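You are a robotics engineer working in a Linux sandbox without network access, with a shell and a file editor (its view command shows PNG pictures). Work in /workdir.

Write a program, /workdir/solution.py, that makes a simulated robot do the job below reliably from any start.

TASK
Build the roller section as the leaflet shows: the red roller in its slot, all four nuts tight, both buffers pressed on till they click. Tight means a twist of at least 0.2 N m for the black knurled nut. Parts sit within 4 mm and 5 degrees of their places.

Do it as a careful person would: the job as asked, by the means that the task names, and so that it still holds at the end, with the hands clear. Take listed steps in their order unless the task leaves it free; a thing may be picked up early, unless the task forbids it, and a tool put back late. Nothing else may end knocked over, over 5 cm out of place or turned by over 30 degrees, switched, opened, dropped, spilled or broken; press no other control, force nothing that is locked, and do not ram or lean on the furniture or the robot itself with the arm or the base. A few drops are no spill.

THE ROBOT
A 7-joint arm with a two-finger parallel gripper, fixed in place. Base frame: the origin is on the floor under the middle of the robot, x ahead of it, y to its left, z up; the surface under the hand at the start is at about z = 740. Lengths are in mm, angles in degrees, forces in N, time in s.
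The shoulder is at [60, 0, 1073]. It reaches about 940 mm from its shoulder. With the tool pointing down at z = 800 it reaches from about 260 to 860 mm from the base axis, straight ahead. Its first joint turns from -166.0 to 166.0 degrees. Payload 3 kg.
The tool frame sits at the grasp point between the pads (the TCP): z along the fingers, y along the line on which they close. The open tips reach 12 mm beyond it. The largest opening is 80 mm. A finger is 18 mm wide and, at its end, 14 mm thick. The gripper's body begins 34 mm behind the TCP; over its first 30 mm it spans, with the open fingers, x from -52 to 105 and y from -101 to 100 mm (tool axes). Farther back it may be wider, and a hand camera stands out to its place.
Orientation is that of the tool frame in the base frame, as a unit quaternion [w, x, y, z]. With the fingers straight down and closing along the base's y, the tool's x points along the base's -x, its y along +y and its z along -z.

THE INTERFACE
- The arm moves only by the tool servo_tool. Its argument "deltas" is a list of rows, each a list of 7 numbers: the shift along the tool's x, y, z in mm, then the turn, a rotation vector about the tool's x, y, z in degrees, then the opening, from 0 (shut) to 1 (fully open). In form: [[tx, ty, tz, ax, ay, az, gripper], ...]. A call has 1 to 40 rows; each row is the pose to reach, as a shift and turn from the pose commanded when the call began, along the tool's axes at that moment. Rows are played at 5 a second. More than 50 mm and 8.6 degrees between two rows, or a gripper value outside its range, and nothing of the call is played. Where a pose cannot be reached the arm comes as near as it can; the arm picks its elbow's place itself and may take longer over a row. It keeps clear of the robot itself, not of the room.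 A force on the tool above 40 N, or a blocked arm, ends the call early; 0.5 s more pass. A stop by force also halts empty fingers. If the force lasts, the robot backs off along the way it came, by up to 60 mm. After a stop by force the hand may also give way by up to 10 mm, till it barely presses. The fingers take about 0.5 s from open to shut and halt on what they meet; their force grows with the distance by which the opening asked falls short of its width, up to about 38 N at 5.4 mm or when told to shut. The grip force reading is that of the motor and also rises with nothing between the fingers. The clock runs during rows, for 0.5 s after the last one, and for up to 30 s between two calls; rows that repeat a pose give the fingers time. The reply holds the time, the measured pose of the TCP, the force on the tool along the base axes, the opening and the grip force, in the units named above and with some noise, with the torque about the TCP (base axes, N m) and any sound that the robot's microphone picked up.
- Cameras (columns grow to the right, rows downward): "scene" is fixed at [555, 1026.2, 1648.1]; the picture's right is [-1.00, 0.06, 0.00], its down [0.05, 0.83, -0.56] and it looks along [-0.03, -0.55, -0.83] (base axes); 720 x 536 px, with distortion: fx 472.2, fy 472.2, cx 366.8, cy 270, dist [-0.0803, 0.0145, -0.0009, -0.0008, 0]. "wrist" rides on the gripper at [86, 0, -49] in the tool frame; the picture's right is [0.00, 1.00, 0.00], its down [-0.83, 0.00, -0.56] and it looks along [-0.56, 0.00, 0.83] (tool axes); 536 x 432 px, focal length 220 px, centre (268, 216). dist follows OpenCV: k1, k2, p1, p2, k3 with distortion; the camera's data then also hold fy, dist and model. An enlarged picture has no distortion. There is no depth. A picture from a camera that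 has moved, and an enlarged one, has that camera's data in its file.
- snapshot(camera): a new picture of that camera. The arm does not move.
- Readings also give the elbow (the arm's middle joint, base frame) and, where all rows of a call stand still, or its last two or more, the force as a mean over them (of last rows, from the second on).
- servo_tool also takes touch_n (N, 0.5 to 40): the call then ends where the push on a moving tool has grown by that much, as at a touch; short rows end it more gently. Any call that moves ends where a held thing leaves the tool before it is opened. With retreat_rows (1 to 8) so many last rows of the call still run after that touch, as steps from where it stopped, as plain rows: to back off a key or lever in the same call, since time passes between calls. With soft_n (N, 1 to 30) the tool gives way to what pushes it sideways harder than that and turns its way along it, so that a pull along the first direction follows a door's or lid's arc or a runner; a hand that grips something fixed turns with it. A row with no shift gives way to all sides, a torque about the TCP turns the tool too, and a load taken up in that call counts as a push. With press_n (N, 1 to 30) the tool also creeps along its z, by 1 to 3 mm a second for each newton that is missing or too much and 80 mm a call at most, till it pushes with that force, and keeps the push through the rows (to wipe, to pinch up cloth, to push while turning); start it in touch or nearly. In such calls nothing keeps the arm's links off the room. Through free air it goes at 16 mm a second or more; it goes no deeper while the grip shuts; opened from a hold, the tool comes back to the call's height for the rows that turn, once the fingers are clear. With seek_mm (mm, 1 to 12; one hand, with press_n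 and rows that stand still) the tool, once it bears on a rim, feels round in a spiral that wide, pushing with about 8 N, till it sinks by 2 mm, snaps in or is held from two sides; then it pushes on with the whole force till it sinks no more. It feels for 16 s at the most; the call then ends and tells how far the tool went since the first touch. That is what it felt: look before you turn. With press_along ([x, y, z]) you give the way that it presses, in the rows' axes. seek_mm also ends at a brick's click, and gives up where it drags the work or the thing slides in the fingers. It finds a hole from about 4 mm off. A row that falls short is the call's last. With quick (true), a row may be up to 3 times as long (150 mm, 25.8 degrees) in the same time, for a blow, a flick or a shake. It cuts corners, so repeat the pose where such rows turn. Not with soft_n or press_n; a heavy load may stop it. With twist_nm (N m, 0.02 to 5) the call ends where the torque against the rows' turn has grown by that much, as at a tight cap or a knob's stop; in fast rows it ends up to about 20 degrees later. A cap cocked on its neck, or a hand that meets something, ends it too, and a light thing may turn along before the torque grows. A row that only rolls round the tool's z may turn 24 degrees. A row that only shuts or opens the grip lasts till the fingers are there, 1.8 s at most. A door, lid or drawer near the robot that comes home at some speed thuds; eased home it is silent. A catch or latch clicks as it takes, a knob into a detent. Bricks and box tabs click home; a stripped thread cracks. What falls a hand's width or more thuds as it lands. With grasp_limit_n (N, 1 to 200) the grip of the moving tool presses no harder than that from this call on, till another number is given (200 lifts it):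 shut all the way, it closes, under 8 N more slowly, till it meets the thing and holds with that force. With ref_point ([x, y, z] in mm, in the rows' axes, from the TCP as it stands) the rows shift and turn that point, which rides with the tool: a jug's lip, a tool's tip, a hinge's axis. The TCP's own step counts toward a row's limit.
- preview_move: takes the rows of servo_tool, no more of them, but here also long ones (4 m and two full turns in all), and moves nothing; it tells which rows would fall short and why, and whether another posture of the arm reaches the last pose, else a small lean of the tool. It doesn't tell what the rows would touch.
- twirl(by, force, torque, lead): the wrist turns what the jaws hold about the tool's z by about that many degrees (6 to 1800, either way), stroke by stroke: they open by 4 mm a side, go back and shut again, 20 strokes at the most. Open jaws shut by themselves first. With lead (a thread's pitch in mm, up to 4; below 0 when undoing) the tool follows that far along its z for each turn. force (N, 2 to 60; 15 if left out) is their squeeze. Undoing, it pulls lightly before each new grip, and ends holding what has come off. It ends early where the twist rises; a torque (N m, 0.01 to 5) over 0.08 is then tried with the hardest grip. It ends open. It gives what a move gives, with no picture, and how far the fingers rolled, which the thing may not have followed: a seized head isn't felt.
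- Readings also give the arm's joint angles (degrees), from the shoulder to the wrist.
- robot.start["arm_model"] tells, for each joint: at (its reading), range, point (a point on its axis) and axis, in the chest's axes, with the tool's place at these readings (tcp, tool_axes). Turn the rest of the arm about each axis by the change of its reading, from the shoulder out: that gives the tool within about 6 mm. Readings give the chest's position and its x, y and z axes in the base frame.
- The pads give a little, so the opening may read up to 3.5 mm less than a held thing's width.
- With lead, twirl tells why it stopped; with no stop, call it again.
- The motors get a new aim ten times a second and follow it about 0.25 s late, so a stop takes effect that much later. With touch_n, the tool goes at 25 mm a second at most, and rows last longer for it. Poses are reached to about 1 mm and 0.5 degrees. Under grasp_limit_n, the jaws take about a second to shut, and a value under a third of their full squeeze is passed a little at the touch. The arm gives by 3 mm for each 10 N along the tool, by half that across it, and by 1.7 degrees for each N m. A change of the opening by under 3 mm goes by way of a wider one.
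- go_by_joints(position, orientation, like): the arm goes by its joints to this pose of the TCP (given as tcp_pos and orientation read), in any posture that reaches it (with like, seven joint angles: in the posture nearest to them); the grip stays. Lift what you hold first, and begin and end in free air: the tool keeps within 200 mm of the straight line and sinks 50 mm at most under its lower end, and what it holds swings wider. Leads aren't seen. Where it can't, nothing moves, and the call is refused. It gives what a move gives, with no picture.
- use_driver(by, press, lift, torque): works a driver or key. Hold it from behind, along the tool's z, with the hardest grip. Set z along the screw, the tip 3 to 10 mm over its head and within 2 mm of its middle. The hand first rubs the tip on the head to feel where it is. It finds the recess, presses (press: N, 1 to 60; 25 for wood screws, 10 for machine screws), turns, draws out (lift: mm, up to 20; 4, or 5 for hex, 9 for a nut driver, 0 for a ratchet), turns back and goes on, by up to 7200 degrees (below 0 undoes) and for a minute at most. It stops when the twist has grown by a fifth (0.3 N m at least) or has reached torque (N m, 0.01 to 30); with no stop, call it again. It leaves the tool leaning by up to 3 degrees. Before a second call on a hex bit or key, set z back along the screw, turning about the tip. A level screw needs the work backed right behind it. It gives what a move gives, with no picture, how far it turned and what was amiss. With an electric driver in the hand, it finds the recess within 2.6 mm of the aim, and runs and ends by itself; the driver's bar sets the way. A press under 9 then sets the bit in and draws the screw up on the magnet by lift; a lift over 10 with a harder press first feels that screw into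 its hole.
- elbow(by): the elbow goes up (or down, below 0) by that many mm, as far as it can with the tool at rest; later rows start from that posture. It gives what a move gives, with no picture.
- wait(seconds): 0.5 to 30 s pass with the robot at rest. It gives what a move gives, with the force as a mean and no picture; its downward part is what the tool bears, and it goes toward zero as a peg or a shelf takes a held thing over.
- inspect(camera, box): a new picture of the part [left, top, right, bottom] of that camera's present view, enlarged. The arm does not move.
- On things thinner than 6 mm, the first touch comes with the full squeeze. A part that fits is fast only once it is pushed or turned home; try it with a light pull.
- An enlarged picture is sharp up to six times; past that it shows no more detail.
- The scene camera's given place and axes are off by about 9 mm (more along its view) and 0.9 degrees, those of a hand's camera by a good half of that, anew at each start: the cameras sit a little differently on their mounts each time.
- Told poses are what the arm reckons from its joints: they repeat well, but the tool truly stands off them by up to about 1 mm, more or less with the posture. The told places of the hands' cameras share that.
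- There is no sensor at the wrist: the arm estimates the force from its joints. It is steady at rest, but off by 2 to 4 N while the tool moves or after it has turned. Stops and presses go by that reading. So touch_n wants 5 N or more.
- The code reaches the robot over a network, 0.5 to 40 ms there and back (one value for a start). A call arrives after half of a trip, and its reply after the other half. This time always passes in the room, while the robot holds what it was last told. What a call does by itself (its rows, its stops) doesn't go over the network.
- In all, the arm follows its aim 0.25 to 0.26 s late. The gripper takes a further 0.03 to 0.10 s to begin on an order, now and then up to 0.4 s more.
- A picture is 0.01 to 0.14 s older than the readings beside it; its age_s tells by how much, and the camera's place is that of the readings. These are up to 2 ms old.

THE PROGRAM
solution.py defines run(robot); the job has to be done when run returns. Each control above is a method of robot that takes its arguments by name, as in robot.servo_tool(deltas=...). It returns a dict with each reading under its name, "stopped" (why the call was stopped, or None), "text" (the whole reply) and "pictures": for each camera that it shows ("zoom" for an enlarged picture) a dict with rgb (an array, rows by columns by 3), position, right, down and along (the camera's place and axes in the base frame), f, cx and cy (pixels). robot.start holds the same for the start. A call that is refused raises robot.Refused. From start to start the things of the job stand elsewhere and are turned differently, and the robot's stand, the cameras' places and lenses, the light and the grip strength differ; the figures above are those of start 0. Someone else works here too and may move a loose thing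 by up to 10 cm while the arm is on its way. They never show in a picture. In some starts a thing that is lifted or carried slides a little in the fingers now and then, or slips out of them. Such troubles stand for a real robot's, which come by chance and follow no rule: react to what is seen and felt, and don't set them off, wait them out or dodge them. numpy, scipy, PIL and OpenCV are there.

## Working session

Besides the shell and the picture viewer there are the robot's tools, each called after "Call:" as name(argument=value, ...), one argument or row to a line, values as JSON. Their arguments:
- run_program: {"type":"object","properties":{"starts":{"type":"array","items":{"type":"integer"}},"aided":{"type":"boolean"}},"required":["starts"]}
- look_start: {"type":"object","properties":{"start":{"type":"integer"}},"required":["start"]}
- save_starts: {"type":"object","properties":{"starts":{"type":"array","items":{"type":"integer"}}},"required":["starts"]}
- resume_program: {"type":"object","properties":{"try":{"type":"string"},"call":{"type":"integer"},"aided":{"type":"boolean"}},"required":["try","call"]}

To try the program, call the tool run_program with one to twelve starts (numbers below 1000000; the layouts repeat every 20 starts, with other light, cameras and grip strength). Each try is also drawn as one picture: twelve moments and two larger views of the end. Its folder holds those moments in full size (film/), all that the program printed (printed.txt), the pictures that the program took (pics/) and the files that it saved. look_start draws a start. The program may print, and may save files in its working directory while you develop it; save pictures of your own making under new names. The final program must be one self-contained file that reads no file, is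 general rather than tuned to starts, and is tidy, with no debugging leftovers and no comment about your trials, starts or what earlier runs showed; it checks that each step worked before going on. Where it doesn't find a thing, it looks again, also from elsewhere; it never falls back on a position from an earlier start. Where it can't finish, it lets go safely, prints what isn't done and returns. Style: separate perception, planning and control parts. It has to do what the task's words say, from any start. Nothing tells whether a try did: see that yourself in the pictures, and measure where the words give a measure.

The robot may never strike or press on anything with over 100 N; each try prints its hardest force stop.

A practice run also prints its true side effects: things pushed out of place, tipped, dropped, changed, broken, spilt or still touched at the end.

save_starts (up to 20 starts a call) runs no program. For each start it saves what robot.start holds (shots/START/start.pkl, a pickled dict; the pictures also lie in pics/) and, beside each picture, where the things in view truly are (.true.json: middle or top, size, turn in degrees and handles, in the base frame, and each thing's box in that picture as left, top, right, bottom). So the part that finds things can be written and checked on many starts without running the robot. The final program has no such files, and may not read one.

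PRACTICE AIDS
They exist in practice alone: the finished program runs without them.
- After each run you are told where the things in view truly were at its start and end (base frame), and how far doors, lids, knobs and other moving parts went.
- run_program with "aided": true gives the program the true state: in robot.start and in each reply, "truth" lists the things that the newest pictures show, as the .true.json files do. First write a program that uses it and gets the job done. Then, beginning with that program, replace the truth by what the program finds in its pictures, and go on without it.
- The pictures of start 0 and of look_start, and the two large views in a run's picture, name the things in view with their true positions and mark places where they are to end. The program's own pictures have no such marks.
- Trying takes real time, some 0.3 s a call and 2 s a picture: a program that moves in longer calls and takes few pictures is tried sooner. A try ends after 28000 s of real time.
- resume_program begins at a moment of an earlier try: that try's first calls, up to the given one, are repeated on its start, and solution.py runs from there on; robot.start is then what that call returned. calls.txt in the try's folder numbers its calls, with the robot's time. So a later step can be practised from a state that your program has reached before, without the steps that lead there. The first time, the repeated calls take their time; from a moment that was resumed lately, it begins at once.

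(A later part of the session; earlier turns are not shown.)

```bash
cd /workdir; sed -n 1,290p src/2_planning.py
```

```text
# ======================================================================================
# Planning
# ======================================================================================

SHOULDER, UPPER_ARM, FOREARM, WRIST_OFFSET, WRIST_HEIGHT = np.array([60.0, 0, 1073]), 326.6, 392.8, 88.0, 207.0
FOREARM_KINK, LINK_RADIUS = 12.1, 65.0
ROLL_MIDDLE, ROLL_RANGE = 225.0, 156.0
DOWN = np.diag([1.0, -1.0, -1.0])
STANDOFF, CARRY_HEIGHT = 70.0, 26.0
# A part counts as an obstacle once this share of its outline has been seen.
KNOWN = 0.6


def tool_pose(p, yaw, lean=(0, 0, 0)):
    """The tool pointing down with its x heading along yaw, then tipped by the rotation vector lean."""
    return Pose(p, turn(lean) @ turn(Z * yaw) @ DOWN)


def yaw_and_lean(tool):
    """Undoes tool_pose, counting the yaw so that it runs with the last joint."""
    lean = shortest_turn(-Z, tool.z)
    return wrap(heading(turn(-lean) @ tool.x), heading(tool.p - SHOULDER) + ROLL_MIDDLE), lean


def straight(start, goal, step, turn_step=8.0):
    """Poses from start to goal, eased at both ends, that never take the last joint past its stop."""
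    (yaw0, lean0), (yaw1, lean1) = yaw_and_lean(start), yaw_and_lean(goal)
    angle = np.hypot(yaw1 - yaw0, np.linalg.norm(lean1 - lean0))
    need = max(np.linalg.norm(goal.p - start.p) / step, angle / turn_step)
    count = int(np.ceil(need)) + 2 if need > 1 else 1
    k = np.arange(count) + 0.5
    shares = np.cumsum(np.minimum(np.minimum(k, count - k), 2))
    return [tool_pose(start.p + s * (goal.p - start.p), yaw0 + s * (yaw1 - yaw0), lean0 + s * (lean1 - lean0))
            for s in shares / shares[-1]]


def way_through(stops, step):
    return stops[:1] + [pose for a, b in zip(stops, stops[1:]) for pose in straight(a, b, step)]


def posture(tool):
    """With the elbow up: elbow, wrist, the last joint's distance from its middle, and how far the wrist is bent.
    None if the pose is out of reach."""
    flange = tool.p - WRIST_HEIGHT * tool.z
    forearm = unit(flange - SHOULDER)
    for _ in range(3):
        outward = unit(forearm - (forearm @ tool.z) * tool.z)
        wrist = flange - WRIST_OFFSET * outward
        span, way = np.linalg.norm(wrist - SHOULDER), unit(wrist - SHOULDER)
        if span > UPPER_ARM + FOREARM - 12:
            return None
        hinge = unit(np.cross(way, Z))
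        lift = np.degrees(np.arccos((UPPER_ARM ** 2 + span ** 2 - FOREARM ** 2) / (2 * UPPER_ARM * span)))
        elbow = SHOULDER + UPPER_ARM * turn(hinge * lift) @ way
        forearm = turn(-hinge * FOREARM_KINK) @ unit(wrist - elbow)
    return elbow, wrist, wrap(heading(tool.R.T @ outward) - ROLL_MIDDLE), angle_between(forearm, tool.z)


@functools.cache
def hand_skin(opening):
    """Points on the hand in the tool's axes, and the room that each of them should keep."""
    body = [Solid.spanning(Pose(), *span).skin(7 if span[1][2] > -60 else 16) for span in HAND_BODY]
    fingers = np.vstack([solid.skin(4) for solid in finger_solids(Pose(), opening)])
    points = np.vstack([*body, fingers])
    return points, np.where(np.arange(len(points)) < len(points) - len(fingers), 2.5, 0.5)


class World:
    """What is known of the bench: the frame, the leaflet, the wooden holders and the parts."""

    def __init__(self, frame, leaflet):
        self.frame, self.leaflet, self.wood, self.spots = frame, leaflet, None, []
        self.loose, self.fitted, self.phantoms, self.failed_grasps = [], [], [], []

    def assembly(self):
        return frame_solids(self.frame) + [solid for part in self.fitted for solid in part.solids()]

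    def solids(self, without=None):
        parts = [solid for part in self.loose + self.fitted if part is not without and part.seen > KNOWN
                 for solid in part.solids()]
        return frame_solids(self.frame) + leaflet_solids(self.leaflet) + parts

    def gaps(self, points, solids):
        """Each point's distance from the bench and the solids; only small distances are exact."""
        gaps = points[:, 2] - self.frame.p[2]
        middle = points.mean(axis=0)
        radius = np.linalg.norm(points - middle, axis=1).max() + 20
        for solid in solids:
            if solid.distance(middle[None])[0] < radius:
                gaps = np.minimum(gaps, solid.distance(points))
        return gaps

    def credit(self, part):
        """How much to believe in a part: less where a close look has shown nothing before."""
        misses = [other for other in self.phantoms if np.linalg.norm(other.pose.p - part.pose.p) < 30]
        return part.seen - 0.3 * sum(other.kind is part.kind for other in misses)

    def doubtful(self, part):
        """Whether this is a nut that may only be imagined, as black on the dark frame easily is."""
        return part.kind is NUT and self.by_frame(part) and part.seen < NUT.sure

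    def in_range(self, point):
        """Whether the hand might get at something there: not too far off, and not behind the leaflet."""
        x, y, _ = self.leaflet.local(point)
        return np.linalg.norm(level(point - SHOULDER)) < 940 and (abs(x) > LEAFLET_HALF + 10 or y < 5)

    def has_room_for(self, part):
        """Whether a part could be there: not inside the frame, and not afloat."""
        fixed = self.assembly()
        lowest = part.corners()[:, 2].min() - self.frame.p[2]
        resting = lowest < 24 or self.gaps(part.corners(), fixed).min() < 5
        core = part.pose(0.75 * part.kind.faces[0].corners) - Z * np.clip(lowest, -10, 0)
        return resting and np.mean(self.gaps(core, fixed) < -2.5) < 0.05

    def by_frame(self, part):
        return (abs(self.frame.local(part.pose.p)[:2]) < np.add(PLATE_HALF, 30)).all()

    def accounted_for(self, load):
        """Whether the whereabouts of all the parts are known."""
        known = [part for part in self.loose + self.fitted if part.seen > KNOWN]
        return all(sum(part.kind is kind for part in [*known, load]) >= kind.count for kind in KINDS)

    def clearance(self, tool, opening, solids):
        """The room to spare round the hand and the arm; below zero where the pose is not to be taken."""
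        arm = posture(tool)
        if arm is None or abs(arm[2]) > ROLL_RANGE:
            return -np.inf
        joints = (SHOULDER, arm[0], arm[1], tool.p - WRIST_HEIGHT * tool.z)
        links = np.vstack([np.linspace(a, b, 15) for a, b in zip(joints, joints[1:])])
        skin, keep = hand_skin(round(opening))
        points = tool(skin)
        gaps = self.gaps(points, solids)
        if self.wood:
            gaps = np.minimum(gaps, self.wood.distance(points))
        # A slanting tool makes the arm sway, the more so if the wrist is nearly straight.
        sway = LINK_RADIUS + max(angle_between(tool.z, -Z) - (20 if arm[3] > 20 else 0), 0)
        return min((gaps - keep).min(), leaflet_solids(self.leaflet)[0].distance(links).min() - sway)

    def open_approach(self, tool, opening, solids):
        """Whether the hand can come to the pose along its own axis."""
        return all(self.clearance(backed(tool, by), opening, solids) > 0 for by in (0, 12, 35, STANDOFF))

    def route(self, start, goal, opening, load=None):
        """Poses to pass on the way from start to goal. load is a carried part, posed in the tool's axes."""
        solids, skin = self.solids(), load and np.vstack([solid.skin(6) for solid in load.solids()])

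        def room(tool):
            gap = self.clearance(tool, opening, solids)
            return min(gap, self.gaps(tool(skin), solids).min()) if load else gap

        needed = min(8, room(start) - 1, room(goal) - 1)
        turning_place = self.frame.p - 40 * self.leaflet.y
        low, high = sorted((start.p[2], goal.p[2]))
        ways = list(itertools.product((high, high + 40, low + 100, low, high + 100, high + 220),
                                      ([], [Pose(turning_place, start.R)], [Pose(turning_place, goal.R)])))
        may_roll = load and load.kind is not BAR
        if may_roll:
            detours = (self.ways_down_frame if load.kind in ROLLERS else self.ways_round_frame)(start, goal)
            ways[:0] = itertools.product((high, high + 15, high + 40), detours)
        for height, detour in ways:
            stops = [start, *[Pose((*place.p[:2], height), place.R) for place in (start, *detour, goal)], goal]
            if all(room(tool) >= needed for tool in way_through(stops, 25)):
                if may_roll and self.accounted_for(load):
                    stops = [start, *self.lowered(way_through(stops[1:-1], 15), start, goal, load, room), goal]
                return [b for a, b in zip(stops, stops[1:]) if apart(a, b) > 0.01]
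        raise Trouble('there is no clear way for the arm')

    def lowered(self, way, start, goal, load, room):
        """The way brought down as near to the bench as there is room for, so that a load has no long fall."""
        def lowest(tool):
            while tool(load.corners())[:, 2].min() > self.frame.p[2] + CARRY_HEIGHT + 4 and room(tool) > 14:
                tool = tool.shifted(-4 * Z)
            return tool.p[2]

        heights = np.array([start.p[2], *map(lowest, way), goal.p[2]])
        heights = np.max([heights[:-2], heights[1:-1], heights[2:]], axis=0)
        steps = np.arange(len(way))
        heights = (heights - 18 * abs(steps - steps[:, None])).max(axis=1)
        return [Pose((*tool.p[:2], height), tool.R) for tool, height in zip(way, heights)]

    def ways_down_frame(self, start, goal):
        """A detour that brings a roller in from the frame's end, where one that slips just drops onto the rails."""
        (x, y, _), there = self.frame.local([start.p, goal.p])
        return [[Pose(self.frame((-265, 0, 0)), goal.R)]] if x < 0 and abs(y) > 20 > abs(there[1]) else []

    def ways_round_frame(self, start, goal):
        """Detours that keep a small part from being carried over the rollers, where no finger could follow it."""
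        line = self.frame.local(np.linspace(start.p, goal.p, 30))
        if not (abs(line[:, :2]) < (STUD_X - 20, PLATE_HALF[1] + 20)).all(axis=1).any():
            return []
        y = np.sign(line[-1, 1]) * (PLATE_HALF[1] + 45)
        corners = self.frame([(x, y, 0) for x in np.clip(line[[0, -1], 0], -245, 245)])
        return [[Pose(corner, tool.R) for corner, tool in zip(corners, tools)]
                for tools in ((start, goal), (start, start), (goal, goal))]


def backed(tool, by):
    return tool.shifted(-by * tool.z)


def apart(a, b, lever=57.0):
    """How far two poses differ in mm, with their turn counted at the end of a lever."""
    return np.linalg.norm(a.p - b.p) + lever * np.radians(np.linalg.norm(rotvec(a.R.T @ b.R)))


class Seat:
    """Where a part is set down, how far above that it first meets the frame, and how far it then travels on."""

    def __init__(self, name, kind, pose, entry, travel=0):
        self.name, self.kind, self.pose, self.entry = name, kind, pose, entry
        self.part = Part(kind, pose.shifted(-Z * travel), 1.0)

    def holds(self, part):
        """Whether the part, as it was seen, is in this place."""
        off = np.linalg.norm(part.corners()[:, None] - self.part.corners(), axis=2).min(axis=1).max()
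        return part.seen > 0.8 * self.kind.proof and off < 3.5


def plan_seats(world, red_slot):
    """The leaflet's steps in order. The rollers go in from the buffers' end, and the bar farther from the
    leaflet goes on first."""
    frame = world.frame
    sides = (-1, 1) if frame.local(world.leaflet.p)[1] > 0 else (1, -1)
    nut_z = RAIL_TOP + 2 * BAR.half[2] + NUT.half[2] + NUT_TRAVEL
    rollers = [(RED_ROLLER if k == red_slot else GREY_ROLLER, (x, 0, AXLE_Z)) for k, x in enumerate(SLOTS)]
    bars = [(BAR, (0, side * RAIL_Y, RAIL_TOP + BAR.half[2])) for side in sides]
    nuts = [(NUT, (x, side * RAIL_Y, nut_z)) for side in sides for x in (-STUD_X, STUD_X)]
    buffers = [(BUFFER, (PIN_X, side * PIN_Y, BLOCK_TOP + BUFFER.half[2])) for side in sides]
    groups = (('roller', rollers[::-1], 29), ('bar', bars, STUD_TOP - RAIL_TOP),
              ('nut', nuts, 4.5), ('buffer', buffers, PIN_TOP - BLOCK_TOP))
    return [Seat(f'{name} {number}', kind, frame @ Pose(place), entry, NUT_TRAVEL * (kind is NUT))
            for name, places, entry in groups for number, (kind, place) in enumerate(places, 1)]


class Hold:
    """A way to grip a part: the tool's pose in the part's axes, the width between the pads, and its cost.

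    The plain hold comes down the part's z with the pads closing along its y. It may be moved along x, and turned
    as a whole. pitch tips it about the line of closing, and lean sideways, which the closing pads then undo."""

    def __init__(self, width, rise, along=0, pitch=0, lean=0, cost=0, turned=(0, 0, 0)):
        def tool(side_lean):
            return Pose(X * along, turn(turned) @ turn(X * side_lean) @ turn(Y * pitch)) @ tool_pose(Z * rise, 0)

        self.width, self.tool, self.closed = width, tool(lean), tool(0)
        self.cost = cost + abs(lean) + abs(pitch) / 4


def both_ways(*angles):
    return list(dict.fromkeys(sign * angle for angle in angles for sign in (1, -1)))


# A roller is held by its hubs. A bar is held half a slot off its middle, so that a finger fits between two drums.
HUB_HOLDS = [Hold(74, 18.5, lean=lean, cost=3 * abs(lean)) for lean in both_ways(0, 3)]
CARRYING_HOLDS = {
    GREY_ROLLER: HUB_HOLDS,
    RED_ROLLER: HUB_HOLDS,
    BAR: [Hold(16, 10, along, lean=lean, cost=cost)
          for along, cost in ((-32, 0), (32, 8)) for lean in both_ways(0, 3, 6)],
    NUT: [Hold(26, rise, pitch=pitch, cost=rise) for rise in (12.5, 14) for pitch in both_ways(0, 10, 20)],
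    BUFFER: [Hold(24, 16, pitch=pitch) for pitch in both_ways(0, 10, 20)]}

# These holds only serve to bring a part out into the open. The slanting ones also let the hand turn it upright.
DRUM_HOLDS = ([Hold(48, 7, turned=Z * 90, pitch=pitch) for pitch in both_ways(0, 15, 30)]
              + [Hold(48, 20, turned=Z * 90, pitch=pitch) for pitch in both_ways(45, 60)]
              + [Hold(DRUM_LENGTH, 25)])
FREEING_HOLDS = {
    GREY_ROLLER: DRUM_HOLDS,
    RED_ROLLER: DRUM_HOLDS,
    BAR: [Hold(width, rise, along, lean=lean, turned=X * tipped)
          for width, rise, tipped in ((16, 10, 0), (8, 11, 90))
          for along in both_ways(32, 0, 64) for lean in both_ways(0, 7, 14)],
    NUT: [Hold(26, 15.5, pitch=pitch) for pitch in both_ways(0, 15, 30)]
         + [Hold(26, rise, pitch=pitch) for rise in (6, 12) for pitch in both_ways(90, 70, 58, 46, 135, 150)]
         + [Hold(11, rise, turned=X * 90) for rise in (5, 12)],
    BUFFER: [Hold(24, rise, pitch=pitch) for rise in (5, 10) for pitch in both_ways(90, 70, 110, 130)]
            + [Hold(24, rise, pitch=pitch) for rise in (12, 16) for pitch in both_ways(41, 45)]
            + [Hold(40, rise, turned=X * 90) for rise in (5, 12, 16)] + [Hold(24, 25)]}
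# By its end a bar can be dragged, but not lifted level.
END_HOLDS = [Hold(width, rise + shallow, along, pitch, lean, shallow + 189 - abs(along), X * tipped)
             for width, rise, tipped in ((16, 8, 0), (8, 11, 90)) for shallow in (0, 2, 4)
             for along in both_ways(189, 172) for pitch in both_ways(0, 12, 24) for lean in both_ways(0, 7, 14, 21)]
SLIDING_HOLDS = [Hold(0, NUT.half[2] + TIP + 9 * np.sin(np.radians(abs(pitch))), pitch=pitch)
                 for pitch in both_ways(0, 15)]
# How far a part may be tipped, and which ways it may be turned, when it is set down in the open.
RESTING_ATTITUDES = {GREY_ROLLER: ((0,), (0, 90)), RED_ROLLER: ((0,), (0, 90)), BAR: ((0, 44), (0, 180)),
                     NUT: ((0, 35, 90, 105), (0, 180)), BUFFER: ((0, 12, 90), (0, 180))}
```

```bash
cd /workdir; sed -n 290,540p src/2_planning.py; cat src/3_control.py
```

```text
def symmetries(part):
    """The turns that make no difference to a part."""
    if part.kind is BAR:
        return [Pose(R=turn(180 * axis)) for axis in (0 * X, X, Y, Z)]
    flips = (0,) if part.sided else (0, 180)
    return [Pose(R=turn(X * flip) @ turn(np.eye(3)[part.kind.round_axis] * spin))
            for flip in flips for spin in range(0, 360, 15)]


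def ranked(part, holds, now):
    """The (tool pose, hold) pairs for a part, the least awkward first."""
    options, yaw_now = [], yaw_and_lean(now)[0]
    for symmetry, hold in itertools.product(symmetries(part), holds):
        tool = part.pose @ symmetry @ hold.tool
        if tool.z[2] < -0.55:
            yaw, lean = yaw_and_lean(tool)
            roll = abs(yaw - heading(tool.p - SHOULDER) - ROLL_MIDDLE)
            cost = hold.cost + np.linalg.norm(lean) + abs(yaw - yaw_now) / 60 + max(0, roll - 100) / 3
            options.append((cost, tool, hold))
    return [option[1:] for option in sorted(options, key=lambda option: option[0])]


class Grasp:
    def __init__(self, tool, hold, opening):
        self.tool, self.hold, self.opening = tool, hold, opening


def grasps(world, part, holds, now, was=None):
    """Yields the grasps that the hand has room for, those that failed before last of all. A part that is only
    imagined there gives its real self as was."""
    solids = world.solids(without=was or part)
    spares = (7,) if part.kind is NUT else (6,) if part.kind in ROLLERS else (16, 9)

    def failures(option):
        return sum(apart(option[0], failed) < 9 for failed in world.failed_grasps)

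    for tool, hold in sorted((option for option in ranked(part, holds, now) if failures(option) < 2), key=failures):
        for opening in hold.width + np.array(spares, float):
            if world.open_approach(tool, opening, solids) and body_clears(tool, part):
                yield Grasp(tool, hold, opening)
                break


def body_clears(tool, part):
    skin, keep = hand_skin(FULL_OPENING)
    return part.solids()[0].distance(tool(skin[keep > 1])).min() > 2


class Grip:
    """How a part sits in the hand: a hold as it was measured."""

    def __init__(self, part, hold):
        self.part, self.kind, self.tool, self.width, self.cost = part, part.kind, hold.closed, hold.width, 0

    @property
    def release(self):
        """The opening that lets go. A bar that is held on edge needs room to fall flat."""
        return min(self.width + (36 if self.width == 2 * BAR.half[2] else 9), FULL_OPENING)

    def load(self):
        return self.part.at(self.tool.inverse())


def plan_placing(world, seat, grip, now, was=None):
    """The tool's pose that brings the gripped part to its seat, or None."""
    solids, above = world.solids(without=was), {BAR: 8, NUT: 1, BUFFER: 1}.get(seat.kind, 3.5)
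    opening = min(grip.release + 5, FULL_OPENING)
    for tool, _ in ranked(grip.part.at(seat.pose), [grip], now):
        if all(world.clearance(tool.shifted(Z * rise), opening, solids) > 0 for rise in (above, 40)):
            return tool
    return None


def plan_pick(world, part, seat, now, was=None):
    """A grasp from which the part can go straight to its seat, or None."""
    usable = {}
    for grasp in grasps(world, part, CARRYING_HOLDS[part.kind], now, was):
        if grasp.hold not in usable:
            usable[grasp.hold] = plan_placing(world, seat, Grip(part, grasp.hold), now, was or part)
        if usable[grasp.hold]:
            return grasp
    return None


def choose_part(world, seat, now):
    """The loose part to take next, or None: first any that lies on the frame, then those in front of the others."""
    def rank(part):
        depth, distance = world.leaflet.local(part.pose.p)[1], np.linalg.norm(part.pose.p - seat.pose.p)
        return world.credit(part) < KNOWN or world.doubtful(part), depth + 0.3 * distance

    parts = sorted((part for part in world.loose if part.kind is seat.kind), key=rank)
    parts = [part for part in parts if world.by_frame(part) and world.credit(part) > part.kind.sure] or parts
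    easy = (part for part in parts if plan_pick(world, squared(part, 25), seat, now, part))
    return next(itertools.chain(easy, parts), None)


def plan_freeing(world, part, seat, now, was=None):
    """For a part that cannot go straight to its seat: a grasp and a resting place in the open, or None. A nut or
    buffer that cannot be set down so that it rights itself is laid crosswise on its side, for a second go.
    A bar is laid along the tops of the rollers."""
    kind, real, options = part.kind, was or part, {}
    for grasp in grasps(world, part, FREEING_HOLDS[kind] + CARRYING_HOLDS[kind], now, was):
        options.setdefault(grasp.hold, grasp)
    spots = [upright(spot, heading(spot - SHOULDER)) for spot in world.spots]
    spots.sort(key=lambda spot: np.linalg.norm(spot.p - part.pose.p))
    if kind is BAR:
        spots = [world.frame.shifted(Z * (AXLE_Z + GREY_ROLLER.half[2]))]
    for tipped, yaw, spot in itertools.product(*RESTING_ATTITUDES[kind], spots):
        if was and tipped >= 90:
            break
        height = abs(turn(X * tipped) @ kind.half)[2]
        pose = spot @ upright(Z * height, yaw) @ Pose(R=turn(X * tipped))
        rest = Seat('the resting place', kind, pose, 10)
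        rest.part = squared(part.at(pose), 45)
        hold = next((hold for hold in options if plan_placing(world, rest, Grip(part, hold), now, real)), None)
        next_step = plan_freeing if tipped >= 90 else plan_pick
        if hold and next_step(world, rest.part, seat, now, real):
            return options[hold], rest
    return None


def plan_sliding(world, nut, seat, now):
    """For a nut that stands on edge, or lies in a corner where no finger fits beside it: the tool's pose with the
    shut fingers on its top, the shift that tips it over or slides it out, and where it then lies. Or None."""
    solids, heights = world.solids(without=nut), nut.corners()[:, 2]
    if nut.sided or heights.min() > BENCH_Z + Wood.TOPS[0]:
        return None
    top, flat = (upright((*nut.pose.p[:2], z)) for z in (heights.max() - NUT.half[2], heights.min() + NUT.half[2]))
    touches = [grasp.tool for grasp in itertools.islice(grasps(world, nut.at(top), SLIDING_HOLDS, now, nut), 6)]

    def scraping(shift):
        path = np.vstack([nut.at(flat).corners() + Z * 2 + share * shift for share in (0.25, 0.5, 0.75, 1)])
        return np.mean(np.minimum(world.gaps(path, solids), world.wood.distance(path)) < 0)

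    shifts = [world.frame.R @ bearing(angle) * distance for distance in (24, 40) for angle in range(0, 360, 45)]
    if abs(nut.pose.z[2]) < 0.5:
        shifts = [unit(level(nut.pose.z)) * distance for distance in both_ways(20)]
    for shift in sorted((shift for shift in shifts if scraping(shift) < scraping(0 * X) + 0.04), key=scraping):
        tool = next((tool for tool in touches if world.clearance(tool.shifted(shift), 0, solids) > 0), None)
        if tool and plan_pick(world, nut.at(flat.shifted(shift)), seat, now, nut):
            return tool, shift, flat.shifted(shift)
    return None


def plan_making_way(world, roller_seat, bar_seat, now):
    """The tool's pose at which a squeeze of the drum slides a seated roller away from the bar's side, or None."""
    tool = plan_placing(world, roller_seat, Grip(roller_seat.part, Hold(DRUM_LENGTH, 28)), now)
    return tool and tool.shifted(1.4 * unit(level(world.frame.p - bar_seat.pose.p)))


def drags(world, bar, grasp, lift, swing):
    """Yields ever longer ways to drag a bar by its end, as the tool's poses and where the bar then lies: the end is
    lifted, pulled lengthwise, swung about the other end and lowered again."""
    solids, way = world.solids(without=bar), bar.pose.x * np.sign(bar.pose.local(grasp.tool.p)[0])
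    small = [part.solids()[0] for part in world.loose if part.kind is not BAR]
    lifted = grasp.tool.shifted(Z * lift)

    def clear(*tools):
        return all(world.clearance(tool, grasp.hold.width, solids) > 0 for tool in tools)

    for distance in range(0, 300, 15):
        pull = unit(level(way)) * distance
        pulled, heel = lifted.shifted(pull), bar.pose.p - BAR.half[0] * way + pull
        if not clear(pulled):
            return
        swung = pulled.turned(Z * swing, heel)
        lowered = swung.shifted(Z * (2 - lift))
        spine = np.linspace(heel, swung(Z * 8), 60)
        shadow = level(spine) + Z * (BENCH_Z + 18)
        if distance < 30 or any(solid.distance(shadow).min() < BAR.half[1] + 2 for solid in small):
            continue
        lying = bar.pose.shifted(pull * (1 - 15 / distance)).turned(Z * swing, heel)
        if not swing:
            yield [lifted, pulled], lying
        elif clear(swung, lowered) and all(thing.distance(spine).min() > 3 for thing in (*solids, world.wood)):
            yield [lifted, pulled, swung, lowered], lying


def plan_toppling(world, bar, grasp, tool, lying):
    """The tool's poses that raise the end of a bar on edge and tip it over, away from the leaflet if there is room."""
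    way, solids = lying.x * np.sign(lying.local(tool.p)[0]), world.solids(without=bar)
    forward = np.sign(np.cross(Z, way) @ world.leaflet.y)
    for roll, rise in itertools.product((40 * forward, -40 * forward), (20, 26, 34)):
        spine = unit(2 * BAR.half[0] * way + Z * rise)
        rolled = tool.turned(spine * (roll + angle_about(way, tool.z, -Z)), tool(Z * 11)).shifted(Z * rise)
        if world.clearance(rolled, grasp.opening, solids) > 0:
            return [tool.shifted(Z * rise), rolled]
    return None


def plan_pull(world, bar, seat, now):
    """For a bar that the hand cannot take by its middle: a grasp of one end, and the tool's poses that drag it
    into the open and, if it stands on edge, tip it over. None if there is no such way."""
    ends, on_edge = list(itertools.islice(grasps(world, bar, END_HOLDS, now), 6)), abs(bar.pose.z[2]) < 0.7
    for (lift, swing), grasp in itertools.product(((2, 0), (50, 12), (50, -12)), ends):
        for stops, lying in drags(world, bar, grasp, lift, swing):
            flat = upright((*lying.p[:2], BENCH_Z + BAR.half[2]), heading(lying.x)) if on_edge else lying
            if plan_pick(world, Part(BAR, flat), seat, now, bar):
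                toppling = plan_toppling(world, bar, grasp, stops[-1], lying) if on_edge else []
                if toppling is not None:
                    return grasp, stops + toppling
    return None


def within_reach(tool):
    """The pose, drawn towards the robot as far as is needed to reach it with ease."""
    outward = unit(level(tool.p - SHOULDER))
    nearer = (tool.shifted(-outward * by) for by in range(0, 400, 10))
    return next((pose for pose in nearer if posture(pose.shifted(outward * 10))), tool)


def overview_poses(frame, second):
    """High places from which the hand camera sees the whole bench, looking towards the robot or away from it."""
    inward = unit(level(SHOULDER - frame.p))
    places = ((-200, 90), (280, 130), (40, 150)) if second else ((0, -10), (-260, -30), (290, 50))
    points = [frame((x, 0, 340)) + inward * offset for x, offset in places]
    return [within_reach(tool_pose(p, heading(p - SHOULDER) + (180 if second else 335))) for p in points]


def calibration_poses(frame):
    """Low places over both ends of the frame, with the hand turned two ways."""
    yaw = wrap(heading(frame.x), heading(frame.p - SHOULDER) + 270)
    yaw += 0 if abs(yaw - heading(frame.p - SHOULDER) - 270) < 90 else 180
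    poses = []
    for end, turned in ((-1, 0), (-1, -90), (1, -90), (1, 0)):
        tool = tool_pose(frame((150 * end, 0, 185)), yaw + turned)
        poses.append(tool.shifted(-25 * tool.x))
    return poses


def inspection_poses(world, part):
    """Two places from which the hand camera sees a part well."""
    middle = part.pose.p
    axis = part.pose.x if part.kind is BAR else world.frame.x
    yaw = min((wrap(heading(axis) + flip, heading(middle - SHOULDER) + 260) for flip in (0, 180)),
              key=lambda angle: abs(angle - heading(middle - SHOULDER) - 260))
    solids, poses = world.solids(), []
    for side in (-80, 10):
        over = middle + bearing(yaw) * (118 if part.kind is BAR else 0) + side * world.leaflet.y
        options = [tool_pose(over + Z * rise + unit(level(SHOULDER - over)) * pull, yaw)
                   for pull in (0, 50, 100, 160) for rise in (115, 160, 220)]
        poses += itertools.islice((tool for tool in options if world.clearance(tool, FULL_OPENING, solids) > 12), 1)
    return poses

# ======================================================================================
# Control
# ======================================================================================

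ROLL_STEP, STROKE = 23.9, 167.0
# The pads slip on a nut at about 0.0145 N m for each N of grip, so this grip tightens it well without harm.
LIGHT_GRIP, WINDING_GRIP, FULL_GRIP = 12, 30, 200


class Arm:
    """Moves the tool and keeps the latest readings. pose is where the tool is, aim where it was last told to be."""

    def __init__(self, robot):
        self.robot = robot
        self.opening, self.clicked = robot.start['gripper_width'], False
        self.note(robot.start)

    def note(self, reply):
        w, x, y, z = reply['orientation']
        self.aim = self.pose = self.reading = Pose(reply['tcp_pos'], Rotation.from_quat([x, y, z, w]).as_matrix())
        self.width, self.elbow = reply['gripper_width'], np.array(reply['elbow'])
        self.stopped = reply['stopped']
        for sound in re.findall(r'snap|click|pop', ' '.join(re.findall(r'heard:.*', reply['text']))):
            self.clicked = sound != 'pop'

    def play(self, poses, **guards):
        """Plays the poses as rows and tells whether nothing stopped them."""
        while poses:
            rows = []
            for pose in poses[:40]:
                row = [*self.aim.local(pose.p), *rotvec(self.aim.R.T @ pose.R), min(self.opening / FULL_OPENING, 1)]
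                if np.linalg.norm(row[3:6]) > 170:
                    break
                rows.append([float(value) for value in row])
            self.note(self.robot.servo_tool(deltas=rows, **guards))
            if self.stopped and 'left the tool' in self.stopped:
                raise Trouble('the part slipped out of the fingers')
            if self.stopped:
                return False
            last, poses = poses[len(rows) - 1], poses[len(rows):]
            if apart(self.pose, last) < 1.8:
                self.aim = last.shifted(0.25 * (self.pose.p - last.p)).turned(0.25 * rotvec(self.pose.R @ last.R.T))
        return True

    def move(self, *stops, step=45.0, rest=1):
        """Goes through free air by way of the stops, and rests for so many rows at the last. With the tool
        aslant the elbow drifts to the side, so then it is raised again every few rows."""
        aslant = max(angle_between(pose.z, -Z) for pose in (self.aim, *stops)) > 27
        poses = [pose for a, b in zip((self.aim, *stops), stops) for pose in straight(a, b, step, 6 if aslant else 8)]
        poses += [stops[-1]] * rest
        batch = 12 if aslant else len(poses)
        for first in range(0, len(poses), batch):
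            if first:
                self.raise_elbow()
            if not self.play(poses[first:first + batch]):
                raise Trouble(f'a move was stopped: {self.stopped}')
        if apart(self.pose, stops[-1]) > 12:
            raise Trouble('a move fell short')

    def settle(self, goal):
        """Goes to goal as exactly as the arm can."""
        for _ in range(2):
            self.move(goal, step=15, rest=2)
            if apart(self.pose, goal) < 1.2:
                break

    def feel(self, goal, step, force):
        """Goes towards goal till it meets that force, and tells how far short of it the tool stayed."""
        self.play(straight(self.aim, goal, step) + [goal], touch_n=force)
        return np.linalg.norm(goal.p - self.pose.p)

    def set_fingers(self, opening, force=FULL_GRIP):
        self.opening = opening
        self.play([self.aim] * 3, grasp_limit_n=force)

    def press(self, force, **search):
        """Pushes straight down with that force."""
        self.play([self.aim] * 8, press_n=force, press_along=(self.aim.R.T @ -Z).tolist(), **search)

    def wind(self, start, opening, gently=False):
        """One clockwise stroke of the wrist: grips at start, turns, opens and turns back. Returns how far it
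        turned and, for a gentle stroke, whether the pads rode up on the knurls of a nut that would not follow."""
        self.opening, slipped = 0, False
        self.play([start] * 3, grasp_limit_n=WINDING_GRIP)
        if gently:
            widths = [self.width]
            while len(widths) < 20 and not slipped:
                self.roll([3])
                widths.append(self.width)
                slipped = min(widths[-2:]) - min(widths) > 0.25
            self.roll(np.linspace(0, 1.3 * KNURL_PITCH, 8))
        else:
            self.roll([*np.arange(ROLL_STEP, STROKE, ROLL_STEP), STROKE], twist_nm=1.0)
        turned, self.opening = wrap(heading(start.x) - heading(self.aim.x), 90), opening
        if not self.roll([0, *np.linspace(0, -turned, int(abs(turned) / ROLL_STEP) + 2)]):
            raise Trouble(f'a move was stopped: {self.stopped}')
        return turned, slipped

    def tug(self):
        """Grips what is between the fingers, pulls lightly and lets go. Tells whether it held."""
        start, opening = self.aim, self.opening
        self.set_fingers(0)
        held = self.feel(start.shifted(Z * 8), 1, 7) > 3
        self.feel(start, 1, 7)
        self.set_fingers(opening)
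        return held

    def roll(self, angles, **guards):
        return self.play([self.aim @ Pose(R=turn(Z * angle)) for angle in angles], **guards)

    def raise_elbow(self):
        """Brings the elbow back up if it has drifted to the side."""
        model = posture(self.pose)
        if model and model[0][2] - self.elbow[2] > 6:
            self.note(self.robot.elbow(by=float(model[0][2] - self.elbow[2])))


class Eyes:
    """Takes pictures with the scene camera and the hand camera."""

    def __init__(self, robot, arm):
        self.robot, self.arm = robot, arm
        self.scene = Camera('scene', robot.start['pictures']['scene'])
        self.wrist = Camera('wrist', robot.start['pictures']['wrist'])
        self.wrist.learn_mount(self.wrist.picture, arm.reading)
        self.bench = np.array([r * bearing(a) + Z * BENCH_Z for r in range(500, 950, 30) for a in range(-60, 90, 3)])

    def view(self, camera, picture, weight=1.0):
        if camera.on_hand:
            camera.learn_mount(picture, self.arm.reading)
            self.arm.pose = camera.tool_at(picture)
        hand = hand_solids(self.arm.pose, self.arm.width)
        blockers = hand[:1] + hand[len(HAND_BODY):] if camera.on_hand else hand
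        return View(camera, picture, told_pose(picture), blockers, weight)

    def look(self, camera):
        view = self.view(camera, self.robot.snapshot(camera=camera.name)['pictures'][camera.name])
        view.balance(self.bench)
        return view

    def zoom(self, camera, points, weight=1.0):
        """An enlarged view of the points and a little round them, in a list that is empty if they are out of sight."""
        told = (self.arm.pose @ camera.mount).shifted(camera.offset) if camera.on_hand else told_pose(camera.picture)
        whole = View(camera, camera.picture, told, [])
        points = points[whole.shows(points)]
        if not len(points):
            return []
        pixels, border = whole.project(points), 14 * whole.scale(points)[:, None]
        low, high = (pixels - border).min(axis=0), (pixels + border).max(axis=0)
        size = whole.size * np.clip(((high - low) / whole.size).max(), 1 / 5.5, 1)
        corner = np.clip((low + high - size) / 2, 0, whole.size - size)
        box = [int(value) for value in (*corner, *(corner + size))]
        return [self.view(camera, self.robot.inspect(camera=camera.name, box=box)['pictures']['zoom'], weight)]
```

```bash
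cd /workdir; cat src/4_job.py
```

```text
# ======================================================================================
# The job
# ======================================================================================

HIGH_Z, ATTEMPTS = 1110.0, 10
BAR_SEARCH = 0.9 * np.array([0 * X, Y, -Y, X, -X])


class Job:
    def __init__(self, robot):
        self.troubles = (Trouble, robot.Refused)
        self.arm = Arm(robot)
        self.eyes = Eyes(robot, self.arm)
        self.world, self.grip, self.picked_at = None, None, None
        self.seats, self.started, self.way_made_for = [], None, None
        self.surveys, self.misses = 0, collections.Counter()

    # ---- Getting to know the bench ----

    def begin(self):
        """Finds the frame and the leaflet, reads the leaflet and trues up both cameras on the frame."""
        arm, eyes = self.arm, self.eyes
        arm.opening = FULL_OPENING
        arm.move(Pose((*arm.pose.p[:2], max(HIGH_Z, arm.pose.p[2])), arm.pose.R))
        frame = self.find_frame()
        eyes.bench = frame(grid(np.arange(-450, 450, 20), np.arange(-140, 200, 20), (0,)))
        views, leaflet = [], None
        for second in (False, True):
            views += self.overview(frame, second)
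            frame = spot_frame(views[-3], Chart(frame, (300, 300), 4)) or frame
            frame, seen = true_up_wrist(views, frame)
            leaflet = find_leaflet(views, Chart(frame, (500, 500), 6))
            if leaflet and seen > 0.6:
                break
        else:
            raise Trouble('the frame and the leaflet could not both be made out')
        self.world = World(frame, leaflet)
        red_slot = self.read_leaflet()
        close = []
        for tool in calibration_poses(frame):
            self.travel(tool)
            end = np.sign(frame.local(tool.p)[0]) * grid((110, 215), (-55, 55), (0,))
            close += [eyes.look(eyes.wrist), *eyes.zoom(eyes.wrist, frame(end + Z * 40))]
        self.world.frame, seen = true_up_wrist(views + close, frame)
        if seen < 0.6:
            raise Trouble('the frame could not be measured')
        self.seats = plan_seats(self.world, red_slot)
        self.true_up_scene()
        self.take_stock(views + [eyes.look(eyes.scene)])

    def find_frame(self):
        """Looks for the frame with the scene camera, and failing that with the hand camera from several places."""
        arm, eyes = self.arm, self.eyes
        chart = Chart(upright((400, 0, BENCH_Z)), (700, 1000), 6)
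        for azimuth in (None, 0, 40, -40, 80, -80):
            if azimuth is not None:
                arm.move(tool_pose(SHOULDER * X + 520 * bearing(azimuth) + Z * HIGH_Z, azimuth + 180))
            for camera in (eyes.scene, eyes.wrist):
                frame = spot_frame(eyes.look(camera), chart)
                if frame:
                    return frame
        raise Trouble('the frame is nowhere to be seen')

    def overview(self, frame, second):
        views = []
        for tool in overview_poses(frame, second):
            self.travel(tool)
            views.append(self.eyes.look(self.eyes.wrist))
        return views

    def true_up_scene(self):
        eyes, frame = self.eyes, self.world.frame
        self.travel(overview_poses(frame, False)[0])
        views = [eyes.look(eyes.scene)]
        aim_scene(views[0], frame)
        for end in (-1, 1):
            views += eyes.zoom(eyes.scene, frame(grid((30 * end, 225 * end), (-66, 66), (0, 50))))
        true_up_scene(views, frame)

    def read_leaflet(self):
        eyes, leaflet = self.eyes, self.world.leaflet
        panel = leaflet @ SHEET @ Pose(TOP_VIEW_MIDDLE)
        corners = panel(grid(*[(-half, half) for half in TOP_VIEW_HALF], (0,)))
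        for back, rise in ((230, 200), (260, 240), (200, 170)):
            place = panel.p - back * leaflet.y + Z * rise
            self.travel(tool_pose(place, heading(place - SHOULDER) + 345))
            for camera in (eyes.wrist, eyes.scene):
                slot = read_red_slot(eyes.zoom(camera, corners), leaflet)
                if slot is not None:
                    return slot
        raise Trouble('the leaflet could not be read')

    def take_stock(self, views):
        """Notes where the loose parts and the wooden holders are."""
        world = self.world
        chart = Chart(world.frame, (620, 400), 3)
        world.loose = []
        for kind in KINDS:
            missing = kind.count - sum(part.kind is kind for part in world.fitted)
            world.loose += find_parts(views, kind, missing, chart, world)
        from_above = [view for view in views if view.camera.on_hand]
        world.wood, world.spots = Wood(from_above, chart, world.solids()), open_spots(from_above, chart, world)

    def survey(self):
        """Looks over the whole bench again, every other time from other places."""
        self.surveys += 1
        views = self.overview(self.world.frame, self.surveys % 2 == 0)
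        self.world.leaflet = find_leaflet(views, Chart(self.world.frame, (500, 500), 6)) or self.world.leaflet
        self.take_stock(views + [self.eyes.look(self.eyes.scene)])

    # ---- Moving about ----

    def travel(self, goal, step=45):
        arm = self.arm
        load = self.grip and self.grip.load()
        stops = self.world.route(arm.pose, goal, max(arm.width, arm.opening), load) if self.world else [goal]
        if stops:
            arm.move(*stops, step=min(step, 30) if load else step)
        arm.raise_elbow()

    def close_views(self, part):
        """Enlarged views of a part from where the hand is; a bar gets a whole view and one for each end."""
        eyes, corners = self.eyes, part.corners()
        if part.kind is not BAR:
            return eyes.zoom(eyes.wrist, corners)
        return [eyes.look(eyes.wrist), *[view for end in bar_ends(part) for view in eyes.zoom(eyes.wrist, end)]]

    def locate(self, part, doubt):
        """The part as it is seen from where the hand is. The scene camera only helps with a bar's slope."""
        views = self.close_views(part)
        for end in bar_ends(part) if part.kind is BAR else ():
            views += self.eyes.zoom(self.eyes.scene, end, weight=0.03)
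        return refit(views, part.kind, part.pose, doubt, self.world.solids(), WIDE)

    def inspect(self, part):
        """The part as it is seen from two places close by, or None."""
        world, views = self.world, []
        self.arm.opening = FULL_OPENING
        for tool in inspection_poses(world, part):
            self.travel(tool)
            views += self.close_views(part)
        found = measure(views, part, world)
        found.views = views
        return found if found.seen >= part.kind.proof else None

    # ---- Picking up ----

    def find_part(self, seat):
        """The loose part that is to go into the seat, measured from close by."""
        world = self.world
        if not any(part.kind is seat.kind for part in world.loose):
            self.survey()
        part = choose_part(world, seat, self.arm.pose)
        if not part:
            raise Trouble(f'no loose {seat.kind.name} is in sight')
        self.examine(part)
        return part

    def fetch(self, part, seat):
        """Gets the part into the hand, or at least into a better place."""
        ways = [(plan_pick, self.take), (plan_freeing, self.lay_in_the_open)]
        if part.kind is NUT:
            ways.insert(1, (plan_sliding, self.slide_out))
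        elif part.kind is BAR:
            ways.append((plan_pull, self.pull_clear))
        for planner, action in ways:
            plan = planner(self.world, part, seat, self.arm.pose)
            if plan:
                return action(part, plan)
        self.forget(part.kind)
        raise Trouble(f'the hand has no room to take the {part.kind.name}')

    def take(self, part, grasp):
        arm = self.arm
        self.grasp(part, grasp)
        self.world.loose.remove(part)
        self.grip, self.picked_at = Grip(part, grasp.hold), arm.pose
        arm.move(arm.pose.shifted(Z * 25), step=10)
        if part.kind is BAR:
            arm.move(arm.pose.shifted(Z * 45), step=20)

    def lay_in_the_open(self, part, plan):
        """Moves a part that lies awkwardly to where the hand can take it properly."""
        grasp, rest = plan
        self.take(part, grasp)
        self.arm.feel(self.line_up(rest).shifted(-Z * 2), 2, 7)
        self.let_go()
        self.world.loose.append(rest.part)

    def examine(self, part):
        """Measures a loose part from close by."""
        found = self.inspect(part)
        if not found or self.world.doubtful(found):
            self.world.phantoms.append(part)
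            self.lose_track(part)
        part.pose, part.seen, part.views = found.pose, found.seen, found.views

    def forget(self, kind):
        """Drops what is known of the loose parts of a kind, so that they will be looked for again."""
        self.world.loose = [part for part in self.world.loose if part.kind is not kind]

    def lose_track(self, part):
        self.forget(part.kind)
        raise Trouble(f'the {part.kind.name} is not where it was')

    def grasp(self, part, grasp):
        """Goes down to the part, takes a last look and grips it."""
        arm = self.arm
        self.travel(backed(grasp.tool, STANDOFF))
        arm.opening = grasp.opening
        tool = arm.feel(backed(grasp.tool, 24), 20, 10) < 3 and self.last_look(part, grasp.tool)
        there = tool and arm.feel(tool, 4, 7) < 2.5
        if there:
            arm.set_fingers(0)
        if not there or abs(arm.width - grasp.hold.width) > 3.8:
            self.world.failed_grasps.append(grasp.tool)
            arm.set_fingers(grasp.opening)
            arm.move(backed(grasp.tool, STANDOFF), step=20)
            self.lose_track(part)

    def last_look(self, part, tool):
        """The grasp corrected by one more picture, or None if the part has gone."""
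        view, solids = self.eyes.look(self.eyes.wrist), self.world.solids(without=part)
        if refit([view], part.kind, part.pose, (1.5, 1.5, 0.3), solids, NARROW).seen < 0.8 * part.kind.proof:
            return None
        found = refit(part.views + [view], part.kind, part.pose, (3, 3, 0.3), solids, NARROW)
        return tool.shifted(found.pose.p - part.pose.p)

    def pull_clear(self, bar, plan):
        """Pulls a bar out by its end to where its middle can be gripped."""
        arm, (grasp, stops) = self.arm, plan
        self.grasp(bar, grasp)
        try:
            for stop in stops:
                if arm.feel(stop, 5, 15) > 6:
                    raise Trouble('the bar caught on something')
        finally:
            arm.set_fingers(grasp.opening + 8)
            arm.move(arm.pose.shifted(Z * STANDOFF), step=20)
            self.survey()

    def slide_out(self, nut, plan):
        """Puts the shut fingers lightly on a nut, and slides it out of its corner or tips it over."""
        arm, (tool, shift, lying) = self.arm, plan
        self.travel(backed(tool, STANDOFF))
        arm.set_fingers(0)
        if arm.feel(backed(tool, 10), 20, 10) < 3 and arm.feel(backed(tool, -4), 2, 6) < 7:
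            touch = arm.pose.shifted(-1.2 * Z)
            arm.feel(touch, 1, 15)
            arm.feel(touch.shifted(shift), 2, 20)
            nut.pose = lying
        arm.move(backed(arm.pose, STANDOFF), step=20)

    # ---- Putting in ----

    def measure_grip(self):
        """Sees how the part sits in the fingers now."""
        arm, grip = self.arm, self.grip
        if arm.width < grip.width / 2:
            raise Trouble(f'the {grip.kind.name} has left the fingers')
        found = self.locate(Part(grip.kind, arm.pose @ grip.tool.inverse()), (0.7, 4, 2))
        if found.seen < 0.6 * grip.kind.proof:
            self.put_back()
            raise Trouble(f'the {grip.kind.name} cannot be made out in the fingers')
        grip.tool = found.pose.inverse() @ arm.pose

    def line_up(self, seat):
        """Brings the part over its seat, and returns the tool's pose that would seat it."""
        arm, rise, goal = self.arm, Z * (seat.entry + 7), None
        for looks in range(5):
            earlier, goal = goal, plan_placing(self.world, seat, self.grip, arm.pose)
            if not goal:
                self.put_back()
                raise Trouble(f'the {seat.kind.name} sits badly in the fingers')
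            if apart(arm.pose, goal.shifted(rise)) > 30:
                self.travel(goal.shifted(rise + Z * 12))
                if arm.feel(goal.shifted(rise), 10, 10) > 8:
                    self.put_back()
                    raise Trouble(f'something is in the way over the place of {seat.name}')
            arm.settle(goal.shifted(rise))
            if earlier and apart(earlier, goal, max(seat.kind.half)) < 2 * looks:
                return goal
            self.measure_grip()
        raise Trouble(f'the {seat.kind.name} keeps shifting in the fingers')

    def place(self, seat):
        """Lowers the part into its seat and lets go."""
        self.arm.clicked = False
        goal = self.line_up(seat)
        lower = {BAR: self.lower_bar, NUT: self.lower_nut, BUFFER: self.lower_buffer}.get(seat.kind, self.lower_roller)
        if not lower(goal, seat):
            self.misses[seat] += 1
            self.arm.move(goal.shifted(Z * (seat.entry + 10)), step=8)
            if self.misses[seat] % (len(BAR_SEARCH) if seat.kind is BAR else 2) == 0:
                self.put_back()
            raise Trouble(f'{seat.name} did not go down into its place')
        self.let_go()

    def lower_roller(self, goal, seat):
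        return self.arm.feel(goal.shifted(Z * 12), 5, 7) < 3 and self.arm.feel(goal, 2, 7) < 4

    def lower_bar(self, goal, seat):
        """Goes down onto the studs, aiming a little differently after each miss, and then on past the hubs."""
        arm, frame = self.arm, self.world.frame
        goal = goal.shifted(frame.R @ BAR_SEARCH[self.misses[seat] % len(BAR_SEARCH)])
        if arm.feel(goal.shifted(Z * 10), 2, 7) > 2:
            return False
        self.measure_grip()
        holes = seat.pose.local((arm.pose @ self.grip.tool.inverse())([X * STUD_X, -X * STUD_X]))
        if holes[:, 2].max() > seat.entry - 4:
            return False
        outward = 0.6 * unit(level(seat.pose.p - frame.p))
        arm.feel(goal.shifted(outward + Z * 9), 1, 7)
        arm.feel(goal.shifted(outward + Z * 4), 1, 7)
        return True

    def make_way(self, bar_seat):
        """Slides each roller away from the bar's side, or else the bar may come to rest on its hub."""
        arm = self.arm
        seats = [seat for seat in self.seats if seat.kind in ROLLERS]
        for seat in sorted(seats, key=lambda seat: np.linalg.norm(seat.pose.p - arm.pose.p)):
            arm.opening = FULL_OPENING
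            tool = plan_making_way(self.world, seat, bar_seat, arm.pose)
            if tool:
                self.travel(tool, step=20)
                arm.set_fingers(0, LIGHT_GRIP)
                missing = arm.width < DRUM_LENGTH - 8
                arm.set_fingers(FULL_OPENING)
                if missing:
                    self.world.fitted.remove(seat.part)
                    self.lose_track(seat.part)
        arm.move(arm.aim.shifted(Z * 45), step=20)
        self.way_made_for = bar_seat

    def lower_nut(self, goal, seat):
        if self.arm.feel(goal, 1.5, 6) > 2.5:
            self.arm.press(8, seek_mm=4)
        return self.arm.pose.p[2] - goal.p[2] < 2.5

    def lower_buffer(self, goal, seat):
        """Slips the buffer over its pin. It is let go before it clicks, since a rigid grip could work it loose."""
        arm, rise = self.arm, 7
        if arm.feel(goal.shifted(Z * rise), 1.5, 7) > 6:
            arm.press(8, seek_mm=4)
        return arm.pose.p[2] - goal.p[2] < rise + 6

    def let_go(self):
        self.arm.set_fingers(self.grip.release)
        self.grip = None
        self.arm.move(self.arm.pose.shifted(Z * 20), self.arm.pose.shifted(Z * 60), step=15)

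    def put_back(self):
        """Sets the held part down where it was taken from."""
        kind = self.grip.kind
        self.travel(self.picked_at.shifted(Z * STANDOFF))
        self.arm.feel(self.picked_at, 3, 7)
        self.let_go()
        self.forget(kind)

    # ---- Making fast ----

    def find_on_post(self, seat, over):
        """From the tool pose over, sees that the nut or buffer is on its stud or pin, and how high it still sits."""
        self.travel(over)
        found = self.locate(Part(seat.kind, seat.part.pose.shifted(Z * 4)), (0.7, 4, 3))
        off = found.pose.p - seat.part.pose.p
        self.started = seat if found.seen > 0.8 * seat.kind.proof and np.linalg.norm(level(off)) < 3 else None
        if not self.started:
            self.forget(seat.kind)
            raise Trouble(f'{seat.name} is not on its post')
        return off[2]

    def tighten(self, seat):
        """Runs the nut down its whole thread, and turns on till the fingers have slipped on it three times."""
        arm, opening = self.arm, 2 * NUT.half[0] + 6
        down = tool_pose(seat.part.pose.p + Z * 11, heading(seat.pose.p - SHOULDER) + ROLL_MIDDLE + 105)
        height = self.find_on_post(seat, down.shifted(Z * 52))
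        left, slips = np.clip(height + 1.5, 0, NUT_TRAVEL), 0
        arm.opening = opening
        arm.settle(down.shifted(Z * 21))
        if arm.feel(down.shifted(Z * left), 3, 7) > 2.5:
            arm.move(down.shifted(Z * 67), step=15)
            raise Trouble(f'the fingers do not fit round {seat.name}')
        if height < 3 and not arm.tug():
            arm.move(down.shifted(Z * 67), step=15)
            self.world.loose.append(Part(NUT, seat.part.pose.turned(X * 180), 1.0, sided=True))
            self.started = None
            raise Trouble(f'{seat.name} has not taken the thread, so it is to be turned over')
        gently = False
        for _ in range(30):
            turned, slipped = arm.wind(down.shifted(Z * max(left - 0.3, 0)), opening, gently)
            left, slips = left - THREAD_PITCH * turned / 360, (slips + 1) * slipped
            gently = slipped or (left < -0.5 and not gently)
            if slips == 3 or left < -4:
                break
        arm.move(arm.aim.shifted(Z * 20), arm.aim.shifted(Z * 60), step=15)
        turned_past_the_end = left < -4 and height < 2
        if slips < 3 and not turned_past_the_end:
            raise Trouble(f'{seat.name} did not come tight')

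    def press_home(self, seat):
        """Presses on the buffer's top with shut fingers till it clicks."""
        arm = self.arm
        top = tool_pose(seat.pose.p + Z * (BUFFER.half[2] + TIP), heading(seat.pose.p - SHOULDER) + ROLL_MIDDLE + 45)
        self.find_on_post(seat, top.shifted(Z * 45))
        arm.set_fingers(0)
        arm.feel(top.shifted(Z * 12), 5, 7)
        arm.feel(top.shifted(-Z * 4), 1.5, 12)
        for force in (18, 28):
            if not arm.clicked:
                arm.press(force)
        arm.move(top.shifted(Z * 15), top.shifted(Z * 45), step=15)
        arm.set_fingers(FULL_OPENING / 2)
        if not arm.clicked:
            raise Trouble(f'{seat.name} did not click')

    def check(self, seat):
        """Looks whether the part is in its place, and if it does not seem so, looks again from elsewhere."""
        found = self.locate(seat.part, (2, 2, 3))
        if not seat.holds(found):
            found = self.inspect(seat.part)
        if not found or not seat.holds(found):
            self.forget(seat.kind)
            if found and seat is not self.started:
                self.world.loose.append(found)
            raise Trouble(f'{seat.name} is not in its place')
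        self.world.fitted.append(seat.part)

    def bring(self, seat):
        """Fetches a part and puts it in, unless one has already fallen into place."""
        for _ in range(4):
            if self.grip:
                return self.place(seat)
            part = self.find_part(seat)
            if seat.holds(part) and not part.sided:
                return self.world.loose.remove(part)
            self.fetch(part, seat)
        raise Trouble(f'the {seat.kind.name} could not be taken up')

    def install(self, seat):
        """Fits one part; one that is already on its stud or pin is only made fast."""
        if seat.kind is BAR and seat is not self.way_made_for:
            self.make_way(seat)
        if seat is not self.started:
            self.bring(seat)
        if seat.kind is NUT:
            self.tighten(seat)
        elif seat.kind is BUFFER:
            self.press_home(seat)
        self.check(seat)

    def recover(self, seat):
        """After trouble: notes whether the part is still held, and gets the hand into the open. A nut or buffer
        that was lost close by its post may have dropped onto it."""
        arm = self.arm
        arm.set_fingers(arm.opening)
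        if self.grip and arm.width < self.grip.width / 2:
            self.forget(self.grip.kind)
            self.grip = None
            if seat.kind in (NUT, BUFFER) and np.linalg.norm(level(arm.pose.p - seat.pose.p)) < 15:
                self.started = seat
        lowest = BENCH_Z + 130
        if arm.pose.p[2] < lowest:
            arm.feel(Pose((*arm.pose.p[:2], lowest), arm.pose.R), 10, 25)

    def pending(self):
        return [seat for seat in self.seats if seat.part not in self.world.fitted]

    def build(self):
        try:
            self.begin()
        except self.troubles as trouble:
            print(f'looking round: {trouble}')
            self.begin()
        failures = collections.Counter()
        while self.pending():
            seat = self.pending()[0]
            try:
                self.install(seat)
            except self.troubles as trouble:
                print(f'{seat.name}: {trouble}')
                self.recover(seat)
                failures[seat] += 1
                if failures[seat] == ATTEMPTS:
                    raise Trouble(f'{seat.name} could not be fitted') from trouble

    def withdraw(self):
        """Sets down whatever is still held and takes the hand away from the work."""
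        try:
            if self.grip:
                self.put_back()
            if self.world:
                self.travel(overview_poses(self.world.frame, False)[0])
        except self.troubles:
            if self.grip:
                self.arm.feel(Pose((*self.arm.pose.p[:2], BENCH_Z), self.arm.pose.R), 5, 7)
                self.arm.set_fingers(self.grip.release)
            self.arm.feel(self.arm.pose.shifted(Z * 100), 10, 25)


def run(robot):
    job = Job(robot)
    try:
        job.build()
        print('The roller section is built.')
    except job.troubles as trouble:
        print(f'Stopped: {trouble}. Not done: {", ".join(seat.name for seat in job.pending()) or "everything"}.')
    finally:
        job.withdraw()
```

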